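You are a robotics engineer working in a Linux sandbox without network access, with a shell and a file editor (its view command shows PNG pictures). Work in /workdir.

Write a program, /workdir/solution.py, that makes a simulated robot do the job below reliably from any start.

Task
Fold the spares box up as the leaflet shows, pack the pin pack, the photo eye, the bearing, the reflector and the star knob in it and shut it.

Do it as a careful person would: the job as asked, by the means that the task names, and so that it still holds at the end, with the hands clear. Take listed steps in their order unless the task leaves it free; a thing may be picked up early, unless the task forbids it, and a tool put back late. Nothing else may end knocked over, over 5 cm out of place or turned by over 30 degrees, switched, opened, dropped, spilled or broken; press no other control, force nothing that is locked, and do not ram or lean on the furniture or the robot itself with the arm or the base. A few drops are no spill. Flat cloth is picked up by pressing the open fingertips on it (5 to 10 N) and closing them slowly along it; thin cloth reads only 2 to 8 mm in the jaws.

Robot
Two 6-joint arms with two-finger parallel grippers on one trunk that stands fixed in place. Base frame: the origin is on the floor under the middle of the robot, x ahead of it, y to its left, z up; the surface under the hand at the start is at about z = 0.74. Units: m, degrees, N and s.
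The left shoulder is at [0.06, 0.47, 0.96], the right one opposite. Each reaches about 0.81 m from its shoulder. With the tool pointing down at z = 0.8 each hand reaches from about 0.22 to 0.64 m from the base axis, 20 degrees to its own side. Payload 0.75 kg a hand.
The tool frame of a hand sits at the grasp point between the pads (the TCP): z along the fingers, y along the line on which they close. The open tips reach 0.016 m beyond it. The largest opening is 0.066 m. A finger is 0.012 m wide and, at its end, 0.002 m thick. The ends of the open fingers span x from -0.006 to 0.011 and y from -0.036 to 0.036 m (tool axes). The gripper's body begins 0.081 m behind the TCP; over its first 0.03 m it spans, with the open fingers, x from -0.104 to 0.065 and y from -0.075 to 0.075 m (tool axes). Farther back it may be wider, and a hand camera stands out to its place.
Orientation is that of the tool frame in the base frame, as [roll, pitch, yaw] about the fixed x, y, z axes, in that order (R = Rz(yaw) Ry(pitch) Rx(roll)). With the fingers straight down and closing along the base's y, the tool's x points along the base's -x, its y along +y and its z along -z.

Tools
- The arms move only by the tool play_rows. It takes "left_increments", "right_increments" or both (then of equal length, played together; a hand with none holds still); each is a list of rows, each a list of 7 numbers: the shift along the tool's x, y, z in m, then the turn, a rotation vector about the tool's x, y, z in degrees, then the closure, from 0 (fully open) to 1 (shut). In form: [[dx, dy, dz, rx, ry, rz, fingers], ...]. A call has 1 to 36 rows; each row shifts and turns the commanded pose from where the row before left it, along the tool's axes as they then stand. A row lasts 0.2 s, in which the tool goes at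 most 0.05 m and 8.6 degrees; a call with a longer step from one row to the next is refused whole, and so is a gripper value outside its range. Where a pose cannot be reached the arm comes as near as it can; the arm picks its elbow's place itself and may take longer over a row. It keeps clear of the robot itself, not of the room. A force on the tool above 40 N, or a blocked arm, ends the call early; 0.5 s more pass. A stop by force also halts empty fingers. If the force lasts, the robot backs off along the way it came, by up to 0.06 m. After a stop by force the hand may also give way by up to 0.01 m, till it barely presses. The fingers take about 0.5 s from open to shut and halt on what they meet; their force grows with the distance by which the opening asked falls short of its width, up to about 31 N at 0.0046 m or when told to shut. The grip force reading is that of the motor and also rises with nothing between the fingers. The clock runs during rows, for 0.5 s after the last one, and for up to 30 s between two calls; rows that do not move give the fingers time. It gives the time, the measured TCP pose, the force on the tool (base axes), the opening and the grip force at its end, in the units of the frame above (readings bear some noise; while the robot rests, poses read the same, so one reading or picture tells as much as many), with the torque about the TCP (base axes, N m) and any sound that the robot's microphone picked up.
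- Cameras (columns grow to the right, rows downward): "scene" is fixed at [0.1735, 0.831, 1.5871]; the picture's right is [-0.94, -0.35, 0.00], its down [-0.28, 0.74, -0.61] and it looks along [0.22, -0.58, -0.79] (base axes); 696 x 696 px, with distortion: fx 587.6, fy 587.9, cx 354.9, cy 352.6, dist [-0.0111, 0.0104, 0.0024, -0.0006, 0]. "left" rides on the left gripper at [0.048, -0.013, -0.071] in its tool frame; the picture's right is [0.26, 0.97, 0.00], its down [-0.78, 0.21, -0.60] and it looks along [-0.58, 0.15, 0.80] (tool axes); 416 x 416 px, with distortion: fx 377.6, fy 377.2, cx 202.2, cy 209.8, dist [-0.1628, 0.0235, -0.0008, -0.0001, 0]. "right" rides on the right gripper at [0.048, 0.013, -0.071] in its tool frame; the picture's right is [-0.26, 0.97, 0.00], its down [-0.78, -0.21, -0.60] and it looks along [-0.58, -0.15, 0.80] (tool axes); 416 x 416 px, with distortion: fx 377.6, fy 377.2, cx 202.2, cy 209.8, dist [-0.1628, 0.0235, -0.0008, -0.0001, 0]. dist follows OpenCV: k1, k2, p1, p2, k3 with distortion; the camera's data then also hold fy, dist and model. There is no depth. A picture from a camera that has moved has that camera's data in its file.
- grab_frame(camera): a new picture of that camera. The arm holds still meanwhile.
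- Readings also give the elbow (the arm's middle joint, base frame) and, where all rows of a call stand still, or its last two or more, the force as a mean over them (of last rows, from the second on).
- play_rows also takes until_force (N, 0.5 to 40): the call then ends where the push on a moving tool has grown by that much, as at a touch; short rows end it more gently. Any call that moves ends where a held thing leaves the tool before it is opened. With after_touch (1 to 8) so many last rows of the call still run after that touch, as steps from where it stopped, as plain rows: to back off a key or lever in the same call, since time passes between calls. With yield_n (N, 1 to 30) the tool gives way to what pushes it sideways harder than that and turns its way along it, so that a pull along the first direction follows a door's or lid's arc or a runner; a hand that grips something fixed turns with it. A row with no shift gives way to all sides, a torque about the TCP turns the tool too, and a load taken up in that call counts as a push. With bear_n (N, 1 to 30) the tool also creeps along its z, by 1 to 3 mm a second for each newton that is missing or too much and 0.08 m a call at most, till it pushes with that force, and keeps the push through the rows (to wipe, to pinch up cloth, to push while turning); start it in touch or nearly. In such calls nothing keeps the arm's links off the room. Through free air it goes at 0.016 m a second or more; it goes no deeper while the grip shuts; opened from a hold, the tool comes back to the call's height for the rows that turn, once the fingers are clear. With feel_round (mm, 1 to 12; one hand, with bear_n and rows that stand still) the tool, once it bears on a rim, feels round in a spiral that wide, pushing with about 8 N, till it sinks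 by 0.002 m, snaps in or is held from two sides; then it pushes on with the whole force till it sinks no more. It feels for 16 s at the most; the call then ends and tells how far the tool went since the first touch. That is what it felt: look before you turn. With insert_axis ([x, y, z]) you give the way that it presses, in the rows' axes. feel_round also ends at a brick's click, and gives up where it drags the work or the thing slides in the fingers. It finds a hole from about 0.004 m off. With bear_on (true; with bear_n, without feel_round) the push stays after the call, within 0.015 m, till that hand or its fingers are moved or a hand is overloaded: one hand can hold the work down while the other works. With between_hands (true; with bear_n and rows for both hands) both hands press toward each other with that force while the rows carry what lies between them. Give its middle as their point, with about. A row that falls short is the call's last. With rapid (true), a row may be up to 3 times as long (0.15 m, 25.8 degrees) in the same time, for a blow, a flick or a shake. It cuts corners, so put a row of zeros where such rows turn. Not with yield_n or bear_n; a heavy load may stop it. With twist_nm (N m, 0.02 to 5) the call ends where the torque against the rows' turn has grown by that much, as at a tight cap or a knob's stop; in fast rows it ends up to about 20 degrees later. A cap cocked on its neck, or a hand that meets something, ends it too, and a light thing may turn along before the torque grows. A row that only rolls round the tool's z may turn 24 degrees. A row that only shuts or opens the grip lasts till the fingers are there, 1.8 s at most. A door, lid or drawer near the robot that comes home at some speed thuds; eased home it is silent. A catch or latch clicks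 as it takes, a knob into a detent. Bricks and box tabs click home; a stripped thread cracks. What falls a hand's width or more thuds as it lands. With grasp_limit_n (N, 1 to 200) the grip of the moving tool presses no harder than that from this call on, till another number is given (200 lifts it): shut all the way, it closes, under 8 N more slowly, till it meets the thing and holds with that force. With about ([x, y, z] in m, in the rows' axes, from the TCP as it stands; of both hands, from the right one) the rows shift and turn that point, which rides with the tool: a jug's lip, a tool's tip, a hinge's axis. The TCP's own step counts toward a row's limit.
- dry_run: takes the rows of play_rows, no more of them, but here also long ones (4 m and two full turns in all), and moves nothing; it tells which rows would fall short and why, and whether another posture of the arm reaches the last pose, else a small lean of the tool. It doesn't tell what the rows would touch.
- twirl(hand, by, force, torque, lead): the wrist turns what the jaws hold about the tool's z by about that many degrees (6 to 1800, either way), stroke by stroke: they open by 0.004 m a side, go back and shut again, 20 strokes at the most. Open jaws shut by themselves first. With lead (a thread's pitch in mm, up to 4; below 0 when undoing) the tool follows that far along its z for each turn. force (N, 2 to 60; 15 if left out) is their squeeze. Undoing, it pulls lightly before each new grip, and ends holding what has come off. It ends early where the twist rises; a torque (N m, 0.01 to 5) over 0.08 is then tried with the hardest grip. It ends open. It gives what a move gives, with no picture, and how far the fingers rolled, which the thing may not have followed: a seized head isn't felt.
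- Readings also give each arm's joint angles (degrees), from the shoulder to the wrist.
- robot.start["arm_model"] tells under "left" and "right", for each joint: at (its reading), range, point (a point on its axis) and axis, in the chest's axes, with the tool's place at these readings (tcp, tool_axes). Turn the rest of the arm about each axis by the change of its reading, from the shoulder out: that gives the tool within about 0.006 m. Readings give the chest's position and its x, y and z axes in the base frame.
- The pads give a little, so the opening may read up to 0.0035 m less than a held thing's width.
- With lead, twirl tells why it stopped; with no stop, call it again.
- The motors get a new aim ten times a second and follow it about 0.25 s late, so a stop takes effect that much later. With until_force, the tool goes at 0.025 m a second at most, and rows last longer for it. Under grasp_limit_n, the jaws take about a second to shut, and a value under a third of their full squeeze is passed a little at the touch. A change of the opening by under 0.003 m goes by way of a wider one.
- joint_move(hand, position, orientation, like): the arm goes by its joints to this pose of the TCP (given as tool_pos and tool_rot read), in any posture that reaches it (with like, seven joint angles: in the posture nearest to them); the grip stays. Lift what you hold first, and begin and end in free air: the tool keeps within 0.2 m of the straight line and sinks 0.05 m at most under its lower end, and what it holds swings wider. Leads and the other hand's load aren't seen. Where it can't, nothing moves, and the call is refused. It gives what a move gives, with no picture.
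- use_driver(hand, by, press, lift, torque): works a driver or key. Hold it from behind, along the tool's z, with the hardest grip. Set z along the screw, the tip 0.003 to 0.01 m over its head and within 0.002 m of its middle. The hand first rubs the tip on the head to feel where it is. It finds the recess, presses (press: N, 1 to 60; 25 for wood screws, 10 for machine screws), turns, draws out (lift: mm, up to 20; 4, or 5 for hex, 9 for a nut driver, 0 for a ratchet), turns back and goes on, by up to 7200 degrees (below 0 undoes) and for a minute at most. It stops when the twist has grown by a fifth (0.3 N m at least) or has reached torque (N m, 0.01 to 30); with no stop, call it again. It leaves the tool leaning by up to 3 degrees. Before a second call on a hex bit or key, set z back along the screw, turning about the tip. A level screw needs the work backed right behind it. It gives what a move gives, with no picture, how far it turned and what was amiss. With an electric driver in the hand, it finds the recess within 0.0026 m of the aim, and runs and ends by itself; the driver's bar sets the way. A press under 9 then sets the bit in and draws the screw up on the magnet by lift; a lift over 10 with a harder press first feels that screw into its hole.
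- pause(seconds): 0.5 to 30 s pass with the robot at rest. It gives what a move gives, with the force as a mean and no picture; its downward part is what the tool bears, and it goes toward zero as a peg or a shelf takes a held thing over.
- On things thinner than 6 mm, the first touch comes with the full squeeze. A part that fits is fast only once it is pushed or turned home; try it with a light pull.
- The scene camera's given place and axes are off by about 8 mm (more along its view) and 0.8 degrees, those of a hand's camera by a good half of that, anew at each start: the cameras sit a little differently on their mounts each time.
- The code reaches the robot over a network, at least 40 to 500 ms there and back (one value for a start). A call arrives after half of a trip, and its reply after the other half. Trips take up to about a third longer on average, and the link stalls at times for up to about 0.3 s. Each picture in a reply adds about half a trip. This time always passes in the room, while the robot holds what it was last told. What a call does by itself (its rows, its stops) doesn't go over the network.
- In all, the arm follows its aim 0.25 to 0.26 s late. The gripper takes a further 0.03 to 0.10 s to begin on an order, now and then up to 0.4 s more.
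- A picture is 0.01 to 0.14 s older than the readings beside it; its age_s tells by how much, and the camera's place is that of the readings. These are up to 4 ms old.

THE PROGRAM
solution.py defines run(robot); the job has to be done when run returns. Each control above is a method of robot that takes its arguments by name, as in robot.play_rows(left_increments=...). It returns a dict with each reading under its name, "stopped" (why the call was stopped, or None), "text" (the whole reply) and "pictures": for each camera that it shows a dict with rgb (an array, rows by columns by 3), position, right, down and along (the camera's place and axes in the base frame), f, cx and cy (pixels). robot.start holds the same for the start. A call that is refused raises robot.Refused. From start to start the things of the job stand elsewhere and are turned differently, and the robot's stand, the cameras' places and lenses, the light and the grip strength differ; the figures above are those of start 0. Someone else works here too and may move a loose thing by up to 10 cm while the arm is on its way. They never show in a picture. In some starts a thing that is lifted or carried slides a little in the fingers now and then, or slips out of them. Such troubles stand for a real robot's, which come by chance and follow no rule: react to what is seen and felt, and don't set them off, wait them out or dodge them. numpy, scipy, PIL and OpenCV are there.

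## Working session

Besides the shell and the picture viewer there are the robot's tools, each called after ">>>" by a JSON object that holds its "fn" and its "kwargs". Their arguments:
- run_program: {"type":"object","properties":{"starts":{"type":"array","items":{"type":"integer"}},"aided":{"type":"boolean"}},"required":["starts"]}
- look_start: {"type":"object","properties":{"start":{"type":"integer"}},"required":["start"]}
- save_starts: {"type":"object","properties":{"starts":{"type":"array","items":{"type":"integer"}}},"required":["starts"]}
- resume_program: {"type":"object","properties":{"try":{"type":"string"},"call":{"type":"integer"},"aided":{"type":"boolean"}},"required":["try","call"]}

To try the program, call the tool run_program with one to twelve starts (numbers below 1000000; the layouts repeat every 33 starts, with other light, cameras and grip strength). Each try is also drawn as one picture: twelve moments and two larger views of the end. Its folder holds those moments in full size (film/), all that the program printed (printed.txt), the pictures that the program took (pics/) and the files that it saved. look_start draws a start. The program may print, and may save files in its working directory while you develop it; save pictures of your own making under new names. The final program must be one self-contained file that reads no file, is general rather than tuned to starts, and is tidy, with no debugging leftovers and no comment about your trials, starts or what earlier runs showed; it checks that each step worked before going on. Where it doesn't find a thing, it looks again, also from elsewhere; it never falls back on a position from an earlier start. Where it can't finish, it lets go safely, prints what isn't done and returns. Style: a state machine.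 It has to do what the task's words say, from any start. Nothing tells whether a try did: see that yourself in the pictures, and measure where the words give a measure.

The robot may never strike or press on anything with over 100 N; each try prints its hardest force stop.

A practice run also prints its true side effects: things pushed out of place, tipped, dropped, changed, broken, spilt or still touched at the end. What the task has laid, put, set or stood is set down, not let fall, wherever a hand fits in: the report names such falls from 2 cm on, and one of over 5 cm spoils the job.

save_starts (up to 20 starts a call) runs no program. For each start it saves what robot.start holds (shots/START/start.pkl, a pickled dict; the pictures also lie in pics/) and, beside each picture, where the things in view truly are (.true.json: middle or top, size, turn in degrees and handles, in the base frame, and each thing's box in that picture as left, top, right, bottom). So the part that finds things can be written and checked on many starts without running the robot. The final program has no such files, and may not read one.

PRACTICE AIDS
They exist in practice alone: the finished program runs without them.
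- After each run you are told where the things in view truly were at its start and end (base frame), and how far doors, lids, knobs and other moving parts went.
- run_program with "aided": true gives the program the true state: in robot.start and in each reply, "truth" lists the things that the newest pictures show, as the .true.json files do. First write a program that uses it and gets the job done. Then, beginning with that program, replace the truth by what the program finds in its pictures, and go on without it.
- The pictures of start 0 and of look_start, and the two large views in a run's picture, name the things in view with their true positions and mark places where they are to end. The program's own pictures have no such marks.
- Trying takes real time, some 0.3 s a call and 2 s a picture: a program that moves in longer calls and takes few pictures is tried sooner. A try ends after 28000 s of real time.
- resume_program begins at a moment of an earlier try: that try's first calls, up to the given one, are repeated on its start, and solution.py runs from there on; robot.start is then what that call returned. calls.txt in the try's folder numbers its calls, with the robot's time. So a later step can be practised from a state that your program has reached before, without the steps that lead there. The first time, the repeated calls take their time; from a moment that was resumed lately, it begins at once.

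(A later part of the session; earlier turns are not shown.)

```bash
cd /workdir && cat lib/e_arm.py lib/b_box.py lib/x_dev.py; cat dev/v2.py; cat mk
```

```text
# ---------------------------------------------------------------- moving the arms

WIDEST, LEAST_CHANGE = 66.0, 3.3
JOINT_GIVE = vec(0.73, 0.22, 0.25, 1.05, 0.7, 4.0)  # degrees for each newton metre


class Trouble(Exception):
    """A step cannot be done as planned."""


class Stopped(Trouble):
    """The robot ended a move early."""


def trailing(q, way):
    """How far each joint's aim must lead for the joint to rest at q after moving the given way (-1 to 1)."""
    upper, fore = sin(q[1] + BEND), sin(q[1] + q[2])
    high = vec(0.3, -0.3 - 0.3 * upper, 0.05, 0.25, 0.2, 0.3)
    low = vec(-0.28, -0.39 - 1.25 * upper - 0.79 * fore, -0.85, -0.05, -0.05, -0.25)
    return (high + low) / 2 + way * (high - low) / 2


def to(p=None, R=None, gap=None, push=None):
    """A waypoint: place and axes of the fingertips, gap between them, force to exert. None keeps what was before."""
    return p, R, gap, None if push is None else np.zeros(3) + push


def raised(hand, p, R, height):
    """The pose lifted to at least a height, and drawn in as far as the arm's length then asks."""
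    p = vec(p[0], p[1], max(p[2], height))
    for _ in range(10):
        if room(hand, p, R) < 0.5:
            p = p + 5 * unit((SHOULDER[hand] - p) * (1, 1, 0))
    return p, R


class Arm:
    """Turns true fingertip poses into rows, allowing for the joints' offsets, friction and give."""

    def __init__(self, rig, hand):
        self.rig, self.hand = rig, hand
        self.way, self.push, self.load = np.zeros(6), np.zeros(3), None
        self.gap = self.order = min(self.opening, WIDEST)
        self.settle()

    @property
    def joints(self):
        return inverse(self.hand, *read_pose(self.rig.readings, self.hand))

    @property
    def pose(self):
        return forward(self.hand, self.joints + self.rig.belief.offsets(self.hand))

    @property
    def opening(self):
        return self.rig.readings[self.hand + '_opening'] * 1000

    @property
    def squeeze(self):
        return self.rig.readings[self.hand + '_finger_force']

    @property
    def torque(self):
        return np.array(self.rig.readings[self.hand + '_wrist_torque'])

    def solids(self):
        """The corners of blocks that hold the whole arm as it stands."""
        joints, _, p, R = chain(self.hand, self.joints + self.rig.belief.offsets(self.hand))
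        cube = (2 * CORNERS - 1) * 0.8 * LINK_RADIUS
        links = [np.r_[start + cube, end + cube] for start, end in zip(joints[1:3], joints[2:4])]
        return links + list(block_corners(hand_blocks(self.opening), p, R))

    def fingers(self):
        """The corners of solids that hold the two fingers."""
        p, R = self.pose
        half = self.opening / 2
        corners = np.array([(x, y, z) for z, low, high in ((1, half, half + 5), (-30, half, half + 22), (-62, 0.5 * half, half + 30))
                            for y in (low, high) for x in (-9, 10)])
        return [p + corners * (1, side, 1) @ R.T for side in (-1, 1)]

    def cloud(self):
        """Points all over the hand and the forearm."""
        joints, _, p, R = chain(self.hand, self.joints + self.rig.belief.offsets(self.hand))
        hand = [np.stack(np.meshgrid(*[np.linspace(a, b, int((b - a) / 25) + 2) for a, b in block.T]), -1).reshape(-1, 3)
                for block in hand_blocks(self.opening)]
        forearm = np.linspace(joints[2], joints[3], 10)[:, None] + LINK_RADIUS * np.r_[np.eye(3), -np.eye(3)]
        return np.r_[p + np.concatenate(hand) @ R.T, forearm.reshape(-1, 3)]

    def settle(self):
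        """In free air: takes the arm's aim to be the one that leaves it where it now rests."""
        self.goal = self.joints
        self.aim = forward(self.hand, self.goal + trailing(self.goal, self.way))
        self.p, self.R = self.pose

    def halt(self):
        """After a stop the robot holds the arm where it stands, and pushes no more."""
        self.way, self.push = np.zeros(6), np.zeros(3)
        self.settle()
        if self.squeeze < 3:
            self.gap = self.order = min(self.opening, WIDEST)

    def solve(self, p, R):
        if room(self.hand, p, R) < 0:
            raise Trouble(f'the {self.hand} hand cannot reach {p.round()}')
        return inverse(self.hand, p, R) - self.rig.belief.offsets(self.hand)

    def steps(self, waypoints, stride, turn):
        p, R, gap, push = self.p, self.R, self.gap, self.push
        steps = []
        for waypoint in waypoints:
            p1, R1, gap1, push1 = (old if new is None else new for old, new in zip((p, R, gap, push), waypoint))
            swing = rotvec(R.T @ R1)
            need = max(np.linalg.norm(p1 - p) / stride, np.linalg.norm(swing) / turn, np.linalg.norm(push1 - push) / 4)
            count = max(1, int(np.ceil(need - 1e-6)))
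            steps += [(p + (p1 - p) * t, R @ rot(swing * t), gap + (gap1 - gap) * t, push + (push1 - push) * t)
                      for t in np.arange(1, count + 1) / count]
            p, R, gap, push = p1, R1, gap1, push1
        return steps

    def orders(self, gaps):
        """The gripper's orders for a run of gaps: it answers a small change by opening first, so changes are pooled."""
        orders = [gaps[-1]]
        for gap in gaps[-2::-1]:
            orders.append(gap if abs(gap - orders[-1]) > LEAST_CHANGE else orders[-1])
        return [self.order if abs(order - self.order) <= LEAST_CHANGE else order for order in orders[::-1]]

    def row(self, step, order):
        q = self.solve(*step[:2])
        load = np.degrees(jacobian(self.hand, q)[0]).T @ step[3] / 1000
        loaded = min(1, np.linalg.norm(step[3]) / 8)
        self.way = np.clip(self.way + (q - self.goal) / 0.08, -1, 1)
        way = (1 - loaded) * self.way + loaded * 0.6 * np.clip(load / 2, -1, 1)
        p, R = forward(self.hand, q + JOINT_GIVE * load + trailing(q, way))
        p0, R0 = self.aim
        shift = (p - TIP_BEYOND_TCP * R[:, 2] - p0 + TIP_BEYOND_TCP * R0[:, 2]) @ R0
        turn = rotvec(R0.T @ R)
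        shift, turn = shift * min(1, 49.5 / (np.linalg.norm(shift) + 1e-9)), turn * min(1, 8.5 / (np.linalg.norm(turn) + 1e-9))
        R = R0 @ rot(turn)
        self.goal, self.aim = q, (p0 + R0 @ shift + TIP_BEYOND_TCP * (R - R0)[:, 2], R)
        self.p, self.R, self.gap, self.push = step
        self.order = order
        return [float(v) for v in (*shift / 1000, *turn, np.clip(1 - order / WIDEST, 0, 1))]


class Rig:
    """The robot: both arms, the cameras and the belief that ties them to the box."""

    def __init__(self, robot):
        self.robot, self.readings, self.clicks = robot, robot.start, 0
        self.belief = Belief(robot.start)
        self.arm = {hand: Arm(self, hand) for hand in HANDS}

    def move(self, stride=25.0, turn=6.0, free=False, grip=None, holding=False, **moves):
        """Leads the named hands through their waypoints together, with the grip's force limited to grip from then on.

        Card that slips from the fingers stops the robot; the move then goes on, unless a hand is meant to hold something.
        """
        options = {} if grip is None else {'grasp_limit_n': grip}
        paths = {hand: self.arm[hand].steps(waypoints, stride, turn) for hand, waypoints in moves.items()}
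        length, done, slips = max(map(len, paths.values())), 0, 0
        for hand, path in paths.items():
            path += [path[-1]] * (length - len(path))
            for step in path:
                self.arm[hand].solve(*step[:2])
            paths[hand] = list(zip(path, self.arm[hand].orders([step[2] for step in path])))
            holding |= self.arm[hand].load is not None
        while done < length:
            rows = {hand + '_increments': [self.arm[hand].row(*step) for step in path[done:done + 36]] for hand, path in paths.items()}
            self.readings = self.robot.play_rows(**rows, **options)
            self.clicks += self.readings['text'].count('click')
            reason = self.readings['stopped'] or ('a pose was out of reach' if 'out of reach' in self.readings['text'] else '')
            if not reason:
                done += 36
                continue
            for hand in HANDS:
                if hand in paths or hand + ' hand' in reason:
                    self.arm[hand].halt()
            slipped = re.search(r'row (\d+).*left the tool', reason)
            if holding or not slipped or slips > 2:
                raise Stopped(reason)
            done, slips = done + int(slipped[1]) - 1, slips + 1
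        if free:
            for hand in paths:
                self.arm[hand].settle()

    def wait(self, seconds):
        self.readings = self.robot.pause(seconds=seconds)

    def insist(self, hand, tolerance=1.0, most=25.0, tries=3):
        """Pushes harder or softer till a loaded hand stands where it was sent; gives the way still missing."""
        arm = self.arm[hand]
        for _ in range(tries):
            miss = arm.p - arm.pose[0]
            if np.linalg.norm(miss) < tolerance:
                break
            J = jacobian(hand, arm.goal)[0]
            push = arm.push + np.linalg.solve(J * JOINT_GIVE @ np.degrees(J).T / 1000, miss)
            self.move(**{hand: [to(push=push * min(1, most / np.linalg.norm(push))), to()]})
        return arm.p - arm.pose[0]

    def aimed(self, hand, target, distance, azimuth, elevation, spin=0):
        """The fingertips' pose at which the hand camera looks at a target, along a heading and downwards."""
        along = cos(elevation) * heading(azimuth) - sin(elevation) * Z
        right = heading(azimuth + 90)
        at, axes = self.belief.seat[hand]
        R = rot(spin * along) @ np.c_[right, np.cross(along, right), along] @ axes.T
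        return target - distance * along - R @ at, R

    def picture(self, camera):
        view = self.belief.adopt(View(camera, self.robot.grab_frame(camera=camera)['pictures'][camera]))
        if camera in HANDS and self.arm[camera].opening > WIDEST - 3:
            self.belief.fit_fingertips(view, self.arm[camera].opening)
        return self.mask(view)

    def mask(self, view):
        """Marks what the arms hide in a scene picture, or the fingers in a hand's picture."""
        scene = view.camera == 'scene'
        for solid in self.arm['left'].solids() + self.arm['right'].solids() if scene else self.arm[view.camera].fingers():
            cv2.fillConvexPoly(view.arms, cv2.convexHull(view.project(solid).round().astype(np.int32)), 1)
        if scene:
            view.hidden = np.maximum(view.hidden, view.arms)
        return view


# ---------------------------------------------------------------- the box

CARD = 3.0


def both_ways(half):
    """An outline from its half on the +x side."""
    return half + [(-x, y) for x, y in reversed(half)]


def box_panels():
    """Each panel of the flat blank: its parent, a point of its crease, the way out from the crease, its outline.

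    The base is centred on the origin and +y points to the lid. Names end in + or - by their side of the x axis.
    """
    panels = {
        'base': (None, (0, 0), (0, 0), both_ways([(86.5, -79), (86.5, 79)])),
        'front': ('base', (0, -79), (0, -1), both_ways([(87.2, -126.3), (87.2, -84), (86, -79)])),
        'top': ('front', (0, -124), (0, -1), both_ways([(83.3, -131), (83.3, -124)])),
        'inner': ('top', (0, -131), (0, -1), both_ways([(80.2, -175), (83.5, -131)])),
        'back': ('base', (0, 79), (0, 1), both_ways([(85.7, 79), (85.7, 124)])),
        'lid': ('back', (0, 124), (0, 1), both_ways([(82.5, 124), (82.5, 272.5)])),
        'flap': ('lid', (0, 272.5), (0, 1), both_ways([(77, 272.5), (65.5, 310)])),
    }
    paired = {
        'side': ('base', (86.5, 0), (1, 0), [(86.5, -76), (131.5, -76), (131.5, 76), (86.5, 76)]),
        'front ear': ('side', (109, -76), (0, -1), [(88.5, -136), (119.5, -136), (129.5, -115), (129.5, -76), (88.5, -76)]),
        'back ear': ('side', (109, 76), (0, 1), [(88.5, 76), (129.5, 76), (129.5, 109), (119, 129), (88.5, 129)]),
        'wing': ('lid', (82.5, 200), (1, 0), [(82.5, 130), (94, 135), (103, 145), (119, 172), (119, 252), (82.5, 267)]),
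    }
    for sign, mark in ((1, '+'), (-1, '-')):
        for name, (parent, at, out, outline) in paired.items():
            panels[name + mark] = (parent + mark if parent in paired else parent, (sign * at[0], at[1]),
                                   (sign * out[0], out[1]), [(sign * x, y) for x, y in outline][::sign])
    return panels


PANELS = box_panels()
NAMES = list(PANELS)
CREASES = NAMES[1:]


def carried_by(name):
    """The creases between the base and a panel."""
    return [] if name == 'base' else [name] + carried_by(PANELS[name][0])


class Box:
    """Where the box stands (p: the middle of the base's underside, R: its axes) and how far each crease is folded."""

    def __init__(self, p, R, fold=None):
        self.p, self.R = np.array(p, float), np.array(R, float)
        self.fold = {**dict.fromkeys(CREASES, 0.0), **(fold or {})}

    def but(self, fold=None):
        return Box(self.p, self.R, {**self.fold, **(fold or {})})

    @property
    def yaw(self):
        return bearing(self.R[:, 0])

    def at(self, x, y, z=0):
        return self.p + self.R @ vec(x, y, z)

    def local(self, point):
        return (point - self.p) @ self.R

    def frames(self):
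        """For each panel the turn and shift that take the flat blank's middle plane to its place."""
        frames = {'base': (self.R, self.at(0, 0, CARD / 2))}
        for name in CREASES:
            parent, at, out, _ = PANELS[name]
            R, t = frames[parent]
            turn = rot(self.fold[name] * vec(out[1], -out[0], 0))
            at = vec(*at, 0)
            frames[name] = R @ turn, t + R @ (at - turn @ at)
        return frames

    def on(self, name, x, y, z=0):
        """A point of the flat blank (z from its middle plane) as it now lies with its panel."""
        R, t = self.frames()[name]
        return t + R @ vec(x, y, z)


import pickle, sys, time, traceback
ASSIST=False
LIMIT={'roll_front':3,'crease_lid':20,'fold_back_ears':6,'raise_back':6,'pack':14}; SKIP=set()
np.set_printoptions(precision=1,suppress=True,linewidth=200)
TN={'left side':'side-','right side':'side+','left front ear':'front ear-','right front ear':'front ear+','left back ear':'back ear-','right back ear':'back ear+','front wall':'front','wall top':'top','inner wall':'inner','back wall':'back','lid':'lid','left lid wing':'wing-','right lid wing':'wing+','lid flap':'flap'}
PARTN=('pin pack','photo eye','bearing','reflector','star knob')
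KINDS=('Belief','Arm','Table','Part','Job')
def freeze(o,memo):
    if type(o).__name__ in KINDS:
        if id(o) not in memo:
            memo[id(o)]=d={'__kind':type(o).__name__}
            d.update({k:freeze(v,memo) for k,v in o.__dict__.items() if k not in('robot','readings')})
        return memo[id(o)]
    if type(o) is dict: return {k:freeze(v,memo) for k,v in o.items()}
    if type(o) in(list,tuple): return type(o)(freeze(v,memo) for v in o)
    return o
def thaw(o,memo):
    if type(o) is dict and '__kind' in o:
        if id(o) not in memo:
            C=globals()[o['__kind']]; memo[id(o)]=x=C.__new__(C)
            x.__dict__.update({k:thaw(v,memo) for k,v in o.items() if k!='__kind'})
        return memo[id(o)]
    if type(o) is dict: return {k:thaw(v,memo) for k,v in o.items()}
    if type(o) in(list,tuple): return type(o)(thaw(v,memo) for v in o)
    return o
def slim(r): return {k:v for k,v in r.items() if k not in('pictures','truth','arm_model')}
LOG=open('log.txt','w')
def say(*a,loud=False):
    print(*a,file=LOG,flush=True)
    if loud: _print(*a)
_print=print
class Spy:
    def __init__(s,robot): s.r=robot; s.start=robot.start; s.Refused=robot.Refused; s.log=[]; s.parts={}; s.last=robot.start; s.fold=dict.fromkeys(CREASES,0.0); s.box=None; s.n=0; s.note(robot.start); s.job=None; s.seen={}; s.calls=[]
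    def note(s,r):
        for t in r.get('truth',[]):
            if t['name'] in PARTN: s.parts[t['name']]=t
            if t['name']=='spares box': s.box=t
            elif t['name'][11:] in TN: s.fold[TN[t['name'][11:]]]=t['now']; getattr(s,'seen',{})[TN[t['name'][11:]]]=s.n
    def __getattr__(s,name):
        if name=='seen': raise AttributeError
        def call(**kw):
            r=getattr(s.r,name)(**kw); s.n+=1
            if name=='grab_frame':
                s.note(r); c=kw['camera']; pic=dict(r['pictures'][c]); pic['png']=cv2.imencode('.png',pic.pop('rgb'))[1].tobytes()
                s.log.append(dict(tag=s.job.state,cam=c,pic=pic,n=s.n,last=slim(s.last),truth={t['name']:t for t in r.get('truth',[])},fold=dict(s.fold),belief=freeze(s.job.belief.copy(),{}),unsure=dict(s.job.unsure)))
            else:
                s.last=r; fr=sys._getframe(1); names=[]
                while fr and len(names)<4: names.append(fr.f_code.co_name); fr=fr.f_back
                s.calls.append(dict(n=s.n,who=names,kw=kw,r=slim(r),cmd={h:(a.p,a.R,a.gap,a.push) for h,a in s.job.arm.items()},off={h:s.job.belief.offsets(h) for h in HANDS},box=(s.job.box.p,s.job.box.R)))
                for l in r['text'].split('\n'):
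                    if l and not l.startswith(('time:','left_','right_','chest','stops so')) and 'joints allow' not in l: say(f'   MSG#{s.n}',l[:130])
            return r
        return call
def truth_line(g):
    s=g.robot; b=g.box
    if not s.box: return ''
    d=from_metres(s.box['centre'])-b.p
    return f"err{d[:2]} {wrap(s.box['yaw']-b.yaw):.1f} "+' '.join(f'{k}={b.fold[k]:.0f}({a:.0f})' for k,a in s.fold.items() if abs(a-b.fold[k])>3.5 and s.seen.get(k,-9)>s.n-3)
def spy_on(C,name,after=None,before=None):
    f=getattr(C,name)
    def g(self,*a,**k):
        if before: before(self,*a,**k)
        r=f(self,*a,**k)
        if after: after(self,r,*a,**k)
        return r
    setattr(C,name,g)
def believed(g,belief,views):
    say(f"  #{g.robot.n} look {'+'.join(v.camera[0] for v in views)} {belief.matched.sum()}/{belief.missed.sum()} {truth_line(g)}",' '.join(f'->{k}={belief.box.fold[k]:.0f}' for k in g._u))
def assist(g):
    s=g.robot
    for k,a in s.fold.items():
        if s.seen.get(k,-9)>s.n-2 and abs(a-g.box.fold[k])>15:
            say(f'  WRONG {k} {g.box.fold[k]:.0f}->{a:.0f}')
            if ASSIST: g.belief.expect_fold(k,a,2)
spy_on(Bench,'believe',after=lambda g,r,b,v:(believed(g,b,v),assist(g)),before=lambda g,b,v:setattr(g,'_u',[k for o in g.unsure.values() for k in o[0]]))
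def fitted(g,r,*a,**k):
    if r.agreement()<0.55: say(f'  #{g.robot.n} poor fit {r.matched.sum()}/{r.missed.sum()}')
spy_on(Bench,'best_fit',after=fitted)
for nm in ('stow','take'): spy_on(Handler,nm,before=lambda g,*a,nm=nm:say(f' #{g.robot.n} {nm}',a[0].name,a[0].p[:2],*([a[1].hand,np.array(a[1][2:]),*a[2:]] if nm!='shift' else [])))
for nm in ('carry','drag'): spy_on(Handler,nm,before=lambda g,a,nm=nm:say(f' #{g.robot.n} {nm} from',g.box.p[:2],round(g.box.yaw),'to',getattr(a,'p',a)[:2]))
spy_on(Folder,'work',before=lambda g,c,*a:say(f' #{g.robot.n} work {c.name} {c.fold:.0f} along{c.along} pitch{c.pitch} at',g.box.p[:2],round(g.box.yaw)))
for nm in ('turn_ear','sweep','roll','straddle_front','lift_lid','push_up','lean_lid','tuck'): spy_on(Folder,nm,before=lambda g,*a,nm=nm:say(f' #{g.robot.n} {nm}',*a))
spy_on(Rig,'insist',after=lambda g,r,h,*a:say('   insist',h,r,g.arm[h].push))
def spotted(p,r,view,reach):
    s=SPY[0]; t=s.parts.get(p.name)
    if view.camera!='scene' or not r or not t or np.linalg.norm((from_metres(t['centre'])-p.p)[:2])>12: say(f'   spot {p.name} {view.camera[0]} {r}',*([p.p[:2],'err',(from_metres(t['centre'])-p.p)[:2],round(wrap(t['yaw']-p.yaw,180)) if p.period else '',f"z{t['centre'][2]*1000-740:.0f} tilt{t['tilt']}"] if t and p.p is not None else []))
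spy_on(Part,'spot',after=spotted)
SPY=[]
def print(*a,**k):
    if k: return _print(*a,**k)
    say(f'#{SPY[0].n}',*[str(x).replace('Trouble while ','').split('; the comm')[0][:110] for x in a],loud=True)
def stepping(g):
    s=g.robot
    pickle.dump(dict(job=freeze(g,{}),readings=slim(g.readings),n=s.n,fold=s.fold,box=s.box,parts=s.parts),open(f'ck_{s.n}.pkl','wb'))
    tag='recover' if g.shaken else g.state
    if tag!=getattr(s,'tag_'): say(f"#{s.n} t={g.readings['time']:.0f} [{time.time()-T0:.0f}s cpu {time.process_time()-C0:.0f}] {tag}",loud=False); s.tag_=tag
    if not g.shaken and g.visits[g.state]>=LIMIT.get(g.state,99) and g.state in SKIP:
        say(f'#{s.n} SKIP {g.state}',loud=True); g.state=list(g.STATES)[list(g.STATES).index(g.state)+1]
        for h in HANDS: g.let_go(h)
    if STOP and g.state==STOP and not g.shaken: raise KeyboardInterrupt
spy_on(Job,'step',before=stepping)
def run(robot):
    global T0,C0
    T0=time.time(); C0=time.process_time(); spy=Spy(robot); spy.tag_=None; SPY[:]=[spy]
    if RESUME:
        import base64; st=min((pickle.loads(base64.b64decode(r)) for r in RESUME.split()),key=lambda st:abs(st['readings']['time']-robot.start['time'])/100+np.linalg.norm(np.subtract(st['readings']['left_tool_pos'],robot.start['left_tool_pos']))+np.linalg.norm(np.subtract(st['readings']['right_tool_pos'],robot.start['right_tool_pos']))); say('resumed',st['n'],st['readings']['time'],robot.start['time']); g=thaw(st['job'],{}); g.robot=spy; g.readings=st['readings']; spy.fold,spy.box,spy.n,spy.parts=st['fold'],st['box'],st['n'],st['parts']
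        for old,new in zip(g.parts,spare_parts()): old.__dict__.update({k:v for k,v in new.__dict__.items() if k not in('p','yaw','packed')})
    else: g=Job(spy)
    spy.job=g
    import os; say('cwd',os.getcwd(),sys.argv)
    if 'variant' in globals(): say('variant',variant(g),loud=True)
    try: main(g) if 'main' in globals() else g.run()
    except KeyboardInterrupt: pass
    except Exception: say(traceback.format_exc()[-1500:],loud=True)
    finally:
        say(f"END #{spy.n} t={g.readings['time']:.0f} real {time.time()-T0:.0f}s cpu {time.process_time()-C0:.0f}s",g.state,dict(g.visits),loud=True)
        pickle.dump(spy.log,open('log.pkl','wb')); pickle.dump(spy.calls,open('calls.pkl','wb'))

MOST_TROUBLES=5
SKIP=set()
for k,v in {'roll_front':3,'crease_lid':18,'fold_back_ears':6,'raise_back':6,'pack':14,'shut':2,'fold_front_ears':14}.items(): Job.STATES[k]=(Job.STATES[k][0],v)
#!/bin/bash
# mk [-s STOPSTATE] [-r NNN_startS/ck_N] [-e dev/eX.py] | mk final
cd /workdir
if [ "$1" = final ]; then cat lib/[a-w]_*.py > solution.py; python -c "import ast;ast.parse(open('solution.py').read())"; exit; fi
S=None; R=; E=/dev/null
while getopts "s:r:e:" o; do case $o in s) S="'$OPTARG'";; r) R=$OPTARG;; e) E=$OPTARG;; esac; done
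cat lib/[a-w]_*.py lib/x_dev.py $E > solution.py; echo "STOP=$S" >> solution.py
if [ -n "$R" ]; then echo "RESUME='$(for r in ${R//,/ }; do base64 -w0 runs/$r.pkl; echo -n ' '; done)'" >> solution.py; else echo "RESUME=None" >> solution.py; fi
python -c "import ast;ast.parse(open('solution.py').read())"
```

```bash
cd /workdir && cat tmp/fresh.py; cat /tmp/ed1.py; cat tmp/lg.py; cat tmp/t_spot.py; ls runs | tail -15; python tmp/fresh.py 066 | tail -80
```

```text
exec(open('/workdir/tmp/lg.py').read())
import re
rows=[]
for d in sorted(glob.glob('/workdir/runs/06[2-9]*')+glob.glob('/workdir/runs/07*')):
    run=os.path.basename(d)
    if len(sys.argv)>1 and not any(a in run for a in sys.argv[1:]): continue
    try: calls=pickle.load(open(d+'/calls.pkl','rb')); L=pickle.load(open(d+'/log.pkl','rb'))
    except Exception: continue
    txt=open(d+'/log.txt').read()
    works=[(int(m[1]),m[2],float(m[3])) for m in re.finditer(r'#(\d+) work (\w+[-+]?) (-?\d+) ',txt)]
    for i,(n,name,f0) in enumerate(works):
        end=works[i+1][0] if i+1<len(works) else 9999
        cs=[c for c in calls if n<c['n']<=end]
        st=[c for c in cs if c['who'][1]=='stroke']
        if len(st)<2: continue
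        un=[c for c in cs if c['who'][1]=='unpin']
        if not un: continue
        h='left' if 'left_increments' in st[0]['kw'] else 'right'
        fresh=st[0]['kw'].get('grasp_limit_n')==16.5
        before=[e for e in L if e['n']<st[0]['n']][-1]['fold'][name]
        after=[e for e in L if e['n']>un[0]['n'] and e['cam']=='scene']
        if not after: continue
        tr=after[0]['fold'][name]
        m=re.search(r'#%d look.*->%s=(-?\d+)'%(after[0]['n'],re.escape(name)),txt)
        g=[c for c in cs if c['who'][1]=='ground_outer_finger']
        pin=[c for c in cs if c['n']<st[0]['n']][-1]
        if fresh or f0<31: rows.append((name,run,n,fresh,f0,before,tr,int(m[1]) if m else -99,len(g),[ (round(c['r'][h+'_opening']*1000,1),round(c['r'][h+'_finger_force'])) for c in st], round(pin['r'][h+'_contact_force'][2]),np.array(pin['r'][h+'_wrist_torque']).round(1)*10))
for r in sorted(rows,key=lambda r:(not r[3],r[0],r[6])):
    if r[3]: print(r[0],r[1][:3],r[1][9:],r[2],'true %.0f->%.0f seen %d'%r[5:8],'g',*r[8:])
import re
def sub(path, old, new, count=1):
    s=open(path).read()
    assert s.count(old)>=1, (path, old[:60])
    assert count!=1 or s.count(old)==1, (path, 'many', old[:60])
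    open(path,'w').write(s.replace(old,new))
import sys,pickle,numpy as np,os,glob,builtins
os.makedirs('/tmp/g',exist_ok=True); os.chdir('/tmp/g')
src=''.join(open(f).read() for f in sorted(glob.glob('/workdir/lib/[a-w]_*.py')))
exec(compile(src,'lib','exec'))
_dev=open('/workdir/lib/x_dev.py').read(); exec(_dev[_dev.index('TN='):_dev.index('def slim')])
np.set_printoptions(precision=1,suppress=True,linewidth=200)
def log(run): return pickle.load(open(f'/workdir/runs/{run}/log.pkl','rb'))
def rgb(e): return cv2.imdecode(np.frombuffer(e['pic']['png'],np.uint8),1)
def belief(e): return thaw(e['belief'],{})
def view(e,b=None):
    b=b or belief(e); return b.adopt(View(e['cam'],dict(e['pic'],rgb=rgb(e))))
def ck(run,n):
    st=pickle.load(open(f'/workdir/runs/{run}/ck_{n}.pkl','rb')); g=thaw(st['job'],{}); g.readings=st['readings']; return g
def sheet(ims,cols=4,size=416,name='m'):
    ims=[cv2.resize(i,(size,size),interpolation=cv2.INTER_AREA if len(i)>size else cv2.INTER_CUBIC) for i in ims]; ims+=[ims[0]*0]*(-len(ims)%cols)
    cv2.imwrite(f'/workdir/tmp/{name}.png',np.vstack([np.hstack(ims[i:i+cols]) for i in range(0,len(ims),cols)])[...,::-1])
def label(im,t): im=np.ascontiguousarray(im); cv2.putText(im,str(t),(4,int(len(im)/22)),0,len(im)/800,(255,255,0),1+len(im)//600); return im
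def crop(e,r=150):
    im=rgb(e)
    if e['cam']!='scene': return im
    b=belief(e); v=view(e,b); u=np.clip(v.project(b.box.at(0,60)).astype(int),r,696-r); return v.rgb[u[1]-r:u[1]+r,u[0]-r:u[0]+r]
exec(open('/workdir/tmp/lg.py').read())
res={}
for run in sys.argv[1].split(','):
    last=None
    for e in log(run):
        if e['cam']=='scene': continue
        v=None
        for part in spare_parts():
            t=e['truth'].get(part.name)
            if not t or t['tilt']>10: continue
            v=v or view(e); c=from_metres(t['centre']); uv=v.project(part.points(c*(1,1,0),t['yaw']))
            d=np.linalg.norm(c-v.p)
            if not v.inside(uv,5).all() or d>260 or sample(v.hidden,uv).mean()>0.1 and part.name!='star knob': continue
            if part.name=='star knob' and (uv[:,1].max()>260): continue
            p0=c*(1,1,0)+(c[2]>part.height/2+2)*3*Z
            l,p,yaw=part.find(v,p0+vec(12,-9,0),45)
            res.setdefault(part.name,[]).append(f"{run[-2:]}#{e['n']}:{l:.2f}[{c[0]-p[0]:.0f},{c[1]-p[1]:.0f}"+(f",{wrap(t['yaw']-yaw,180):.0f}]" if part.period else ']'))
for k,r in res.items(): print(k,' '.join(r[:22]))
063_start8
064_start3
065_start10
066_start17
066_start20
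066_start25
066_start26
066_start29
066_start30
066_start32
066_start33
066_start34
066_start38
066_start48
066_start49
inner 066 32 332 true 3->14 seen 14 g 6 [(62.4, 14), (51.8, 5), (51.6, 4)] 18 [ 8. -0.  1.]
side+ 066 33 21 true 0->0 seen 1 g 2 [(62.6, 15), (50.6, 0), (50.4, 0)] 16 [ 1. -7.  0.]
side+ 066 33 38 true 0->0 seen 1 g 3 [(62.8, 16), (50.6, 0), (50.6, 0)] 17 [ 0. -6. -0.]
side+ 066 20 19 true 0->0 seen 3 g 6 [(58.5, 15), (50.2, 0), (50.2, 0)] 12 [-1. -6.  1.]
side+ 066 29 120 true 0->0 seen -1 g 5 [(61.4, 17), (51.2, 0), (50.8, 0)] 23 [ 0.  9. -0.]
side+ 066 29 138 true 0->0 seen 0 g 7 [(58.0, 17), (51.0, 0), (50.8, 0)] 21 [ 1.  4. -1.]
side+ 066 20 38 true 0->0 seen 3 g 6 [(59.7, 15), (50.2, 0), (50.2, 0)] 11 [-2. -6.  0.]
side+ 066 20 55 true 0->2 seen 3 g 4 [(61.6, 14), (50.2, 0), (49.8, 0)] 17 [-2. -7. -0.]
side+ 066 29 156 true 0->3 seen 2 g 6 [(58.8, 15), (50.8, 0), (50.8, 0)] 25 [1. 9. 1.]
side+ 066 26 18 true 0->4 seen 3 g 5 [(62.9, 16), (50.5, 0), (50.2, 0)] 24 [ 2.  9. -2.]
side+ 066 26 36 true 4->4 seen 3 g 5 [(63.2, 16), (61.3, 0)] 18 [ 1.  7. -1.]
side+ 066 49 76 true 0->4 seen 4 g 5 [(61.6, 16), (51.1, 0), (50.7, 0)] 19 [-3.  7. -1.]
side+ 066 34 89 true 0->6 seen 5 g 6 [(64.3, 15), (54.0, 0), (49.2, 0)] 22 [-6.  6. -1.]
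side+ 066 48 52 true 0->8 seen 7 g 5 [(62.4, 15), (60.3, 14), (50.0, 0)] 24 [ 2. 10. -0.]
side+ 066 32 148 true 0->9 seen 9 g 5 [(61.0, 15), (54.0, 9), (54.0, 9)] 20 [ 1.  8. -0.]
side+ 066 25 18 true 0->9 seen 9 g 4 [(61.4, 15), (55.9, 11), (55.9, 10)] 25 [-0.  8. -2.]
side+ 066 33 56 true 0->9 seen 9 g 2 [(59.3, 14), (56.6, 14), (56.4, 14)] 16 [ 1. -7. -0.]
side+ 066 17 93 true 0->10 seen 9 g 4 [(60.1, 16), (56.1, 12), (55.9, 12)] 21 [ 2.  8. -0.]
side+ 066 30 20 true 0->10 seen 9 g 5 [(61.5, 14), (55.0, 8), (55.0, 9)] 22 [-0. 10. -2.]
side+ 066 38 93 true 0->10 seen 9 g 4 [(61.2, 16), (59.2, 14), (58.8, 15)] 20 [4. 8. 0.]
side+ 066 26 51 true 4->10 seen 9 g 7 [(63.2, 16), (54.5, 8), (54.5, 8)] 19 [ 1.  4. -0.]
side+ 066 20 70 true 2->11 seen 13 g 0 [(59.7, 14), (57.0, 14), (55.9, 13)] 18 [-1. -5.  1.]
side+ 066 29 173 true 3->11 seen 11 g 6 [(58.6, 15), (56.8, 14), (56.4, 13)] 21 [0. 7. 1.]
side+ 066 49 94 true 4->12 seen 11 g 0 [(60.8, 15), (54.2, 10), (54.2, 9)] 21 [-2.  5.  0.]
side+ 066 48 81 true 22->24 seen 23 g 8 [(54.8, 7), (52.3, 0), (52.1, 0)] 18 [ 1.  8. -1.]
side+ 066 25 46 true 22->31 seen 29 g 5 [(57.4, 16), (52.6, 1), (52.4, 0)] 23 [ 0. 10. -1.]
side- 066 17 18 true 0->0 seen 2 g 2 [(63.0, 16), (50.6, 0), (50.4, 0)] 22 [-3. -7. -1.]
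side- 066 32 30 true 0->0 seen 0 g 4 [(57.1, 16), (50.9, 0), (50.6, 0)] 12 [-1. -7.  0.]
side- 066 34 18 true 0->0 seen 1 g 3 [(62.4, 16), (50.6, 0), (50.5, 0)] 23 [ 7. -7.  2.]
side- 066 29 21 true 0->0 seen 0 g 3 [(62.2, 14), (51.0, 0), (50.8, 0)] 18 [-2. -8. -0.]
side- 066 29 38 true 0->0 seen 1 g 3 [(62.4, 14), (50.4, 0), (50.4, 0)] 17 [-2. -8.  0.]
side- 066 29 52 true 0->0 seen 0 g 5 [(63.2, 16), (51.2, 0), (51.2, 0)] 18 [-2. -9.  1.]
side- 066 38 31 true 0->0 seen 1 g 3 [(63.2, 15), (51.2, 0), (51.2, 0)] 14 [-2. -7. -1.]
side- 066 30 133 true 0->1 seen 2 g 5 [(59.5, 15), (50.5, 0), (50.5, 0)] 15 [ 1. -5.  1.]
side- 066 48 140 true 0->4 seen 3 g 3 [(62.8, 16), (50.8, 0), (50.8, 0)] 20 [ 0. -8.  1.]
side- 066 34 34 true 0->5 seen 5 g 3 [(62.0, 17), (53.2, 0), (49.4, 0)] 22 [ 6. -7.  1.]
side- 066 17 35 true 0->6 seen 5 g 4 [(62.4, 16), (50.2, 0), (50.2, 0)] 21 [-2. -6.  0.]
side- 066 25 117 true 0->6 seen 6 g 3 [(62.5, 15), (51.8, 0), (50.4, 0)] 22 [ 1. -8.  1.]
side- 066 49 18 true 0->6 seen 7 g 5 [(63.6, 16), (51.9, 0), (50.3, 0)] 23 [ 4. -5.  2.]
side- 066 32 47 true 0->9 seen 8 g 5 [(58.8, 16), (53.3, 4), (53.0, 4)] 11 [-1. -7.  0.]
side- 066 20 113 true 0->9 seen 10 g 4 [(63.5, 16), (54.7, 10), (54.7, 10)] 21 [4. 8. 1.]
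side- 066 26 118 true 0->9 seen 10 g 3 [(60.2, 16), (56.4, 11), (56.4, 11)] 16 [-0. -9. -0.]
side- 066 29 68 true 0->10 seen 9 g 2 [(62.8, 15), (56.2, 12), (56.0, 12)] 14 [-1. -4.  0.]
side- 066 33 101 true 0->10 seen 9 g 3 [(62.1, 16), (55.7, 9), (55.7, 9)] 23 [ 1.  7. -1.]
side- 066 30 151 true 1->10 seen 8 g 5 [(60.5, 16), (58.7, 15), (58.5, 15)] 22 [ 2. -8.  0.]
side- 066 38 49 true 0->12 seen 12 g 3 [(64.0, 15), (61.2, 15), (61.0, 14)] 18 [-0. -8.  1.]
side- 066 48 156 true 4->12 seen 11 g 0 [(61.3, 15), (55.9, 11), (55.9, 12)] 16 [ 2. -6. -2.]
wing+ 066 25 387 true 1->6 seen 6 g 5 [(62.8, 15), (51.8, 0), (50.0, 0)] 19 [2. 6. 0.]
wing+ 066 34 417 true 0->7 seen 19 g 4 [(62.9, 17), (51.0, 0), (49.6, 0)] 22 [ 1.  9. -0.]
wing+ 066 32 473 true 1->8 seen 8 g 5 [(61.9, 15), (49.9, 0), (49.9, 0)] 18 [ 0.  8. -0.]
wing+ 066 26 494 true 1->8 seen 20 g 4 [(61.6, 15), (51.0, 0), (51.0, 0)] 21 [2. 8. 1.]
wing+ 066 48 430 true 1->9 seen 14 g 5 [(62.6, 16), (60.3, 14), (50.2, 0)] 21 [ 1. 10. -1.]
wing+ 066 49 353 true 1->10 seen 15 g 4 [(61.6, 15), (56.9, 9), (55.8, 9)] 20 [2. 8. 0.]
wing+ 066 30 544 true 1->10 seen 10 g 2 [(62.5, 16), (60.2, 14), (56.0, 10)] 21 [ 2.  6. -1.]
wing+ 066 38 369 true 1->10 seen 10 g 5 [(61.2, 15), (57.0, 13), (56.8, 13)] 21 [2. 5. 0.]
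wing+ 066 33 402 true 1->11 seen 15 g 6 [(60.7, 17), (58.7, 15), (58.4, 14)] 23 [ 3.  9. -1.]
wing+ 066 26 523 true 6->13 seen 18 g 6 [(60.2, 16), (55.4, 9), (55.1, 9)] 20 [ 1.  8. -1.]
wing- 066 30 394 true 0->0 seen 4 g 5 [(60.7, 14), (51.0, 0), (51.0, 0)] 20 [ 1. -7.  1.]
wing- 066 30 413 true 0->0 seen 5 g 0 [(59.5, 15), (50.3, 0), (50.0, 0)] 18 [ 2. -7.  1.]
wing- 066 30 434 true 0->0 seen 5 g 3 [(60.2, 15), (51.5, 0), (51.2, 0)] 16 [ 1. -8. -1.]
wing- 066 30 483 true 0->0 seen 5 g 4 [(58.0, 16), (51.0, 0), (51.0, 0)] 15 [ 0. -6. -1.]
wing- 066 26 344 true 0->0 seen 8 g 3 [(60.2, 16), (51.0, 0), (51.0, 0)] 24 [  2. -10.   2.]
wing- 066 26 368 true 2->0 seen 12 g 4 [(59.7, 16), (50.5, 0), (50.5, 0)] 20 [ 1. -9.  1.]
wing- 066 26 393 true 0->0 seen 12 g 6 [(60.2, 16), (50.8, 0), (50.5, 0)] 25 [  2. -10.   1.]
wing- 066 26 420 true 1->0 seen 13 g 4 [(61.0, 15), (51.0, 0), (51.0, 0)] 17 [ 0. -7. -1.]
wing- 066 32 400 true 0->0 seen 5 g 4 [(61.2, 14), (50.6, 0), (50.4, 0)] 24 [  1. -10.   1.]
wing- 066 30 458 true 0->1 seen 5 g 4 [(56.3, 11), (51.0, 0), (51.0, 0)] 14 [-0. -6. -1.]
wing- 066 38 305 true 0->1 seen 2 g 4 [(61.6, 14), (51.4, 0), (51.2, 0)] 17 [ 0. -7. -1.]
wing- 066 26 316 true 0->1 seen 7 g 4 [(62.4, 16), (50.5, 0), (50.5, 0)] 17 [-0. -8. -0.]
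wing- 066 33 338 true 0->1 seen 1 g 6 [(59.1, 16), (51.1, 0), (51.1, 0)] 20 [ 1. -8.  1.]
wing- 066 48 368 true 0->1 seen 4 g 5 [(62.6, 15), (50.6, 0), (50.6, 0)] 23 [ 1. -9.  1.]
wing- 066 32 428 true 0->2 seen 6 g 4 [(61.7, 14), (50.4, 0), (50.4, 0)] 20 [ 0. -8. -0.]
wing- 066 48 387 true 1->3 seen 8 g 0 [(62.6, 16), (49.8, 0), (49.8, 0)] 19 [ 2. -6. -1.]
wing- 066 49 306 true 0->3 seen 11 g 3 [(61.2, 15), (51.1, 0), (51.1, 0)] 18 [ 0. -8.  1.]
wing- 066 38 323 true 1->5 seen 6 g 4 [(61.2, 16), (50.0, 0), (50.0, 0)] 18 [ 0. -8. -1.]
wing- 066 25 337 true 0->10 seen 12 g 5 [(60.8, 14), (58.6, 16), (58.3, 15)] 23 [ 3. -8.  1.]
wing- 066 33 358 true 1->10 seen 10 g 3 [(61.6, 14), (56.1, 12), (55.9, 12)] 23 [ 1. -8.  1.]
wing- 066 30 508 true 1->10 seen 13 g 4 [(62.0, 16), (55.5, 12), (55.3, 11)] 19 [ 1. -8.  0.]
wing- 066 34 370 true 0->10 seen 7 g 3 [(62.7, 16), (60.6, 16), (60.4, 16)] 21 [ 0. -7.  1.]
wing- 066 26 445 true 2->11 seen 16 g 6 [(60.2, 15), (58.3, 14), (58.3, 14)] 21 [ 1. -8.  1.]
```

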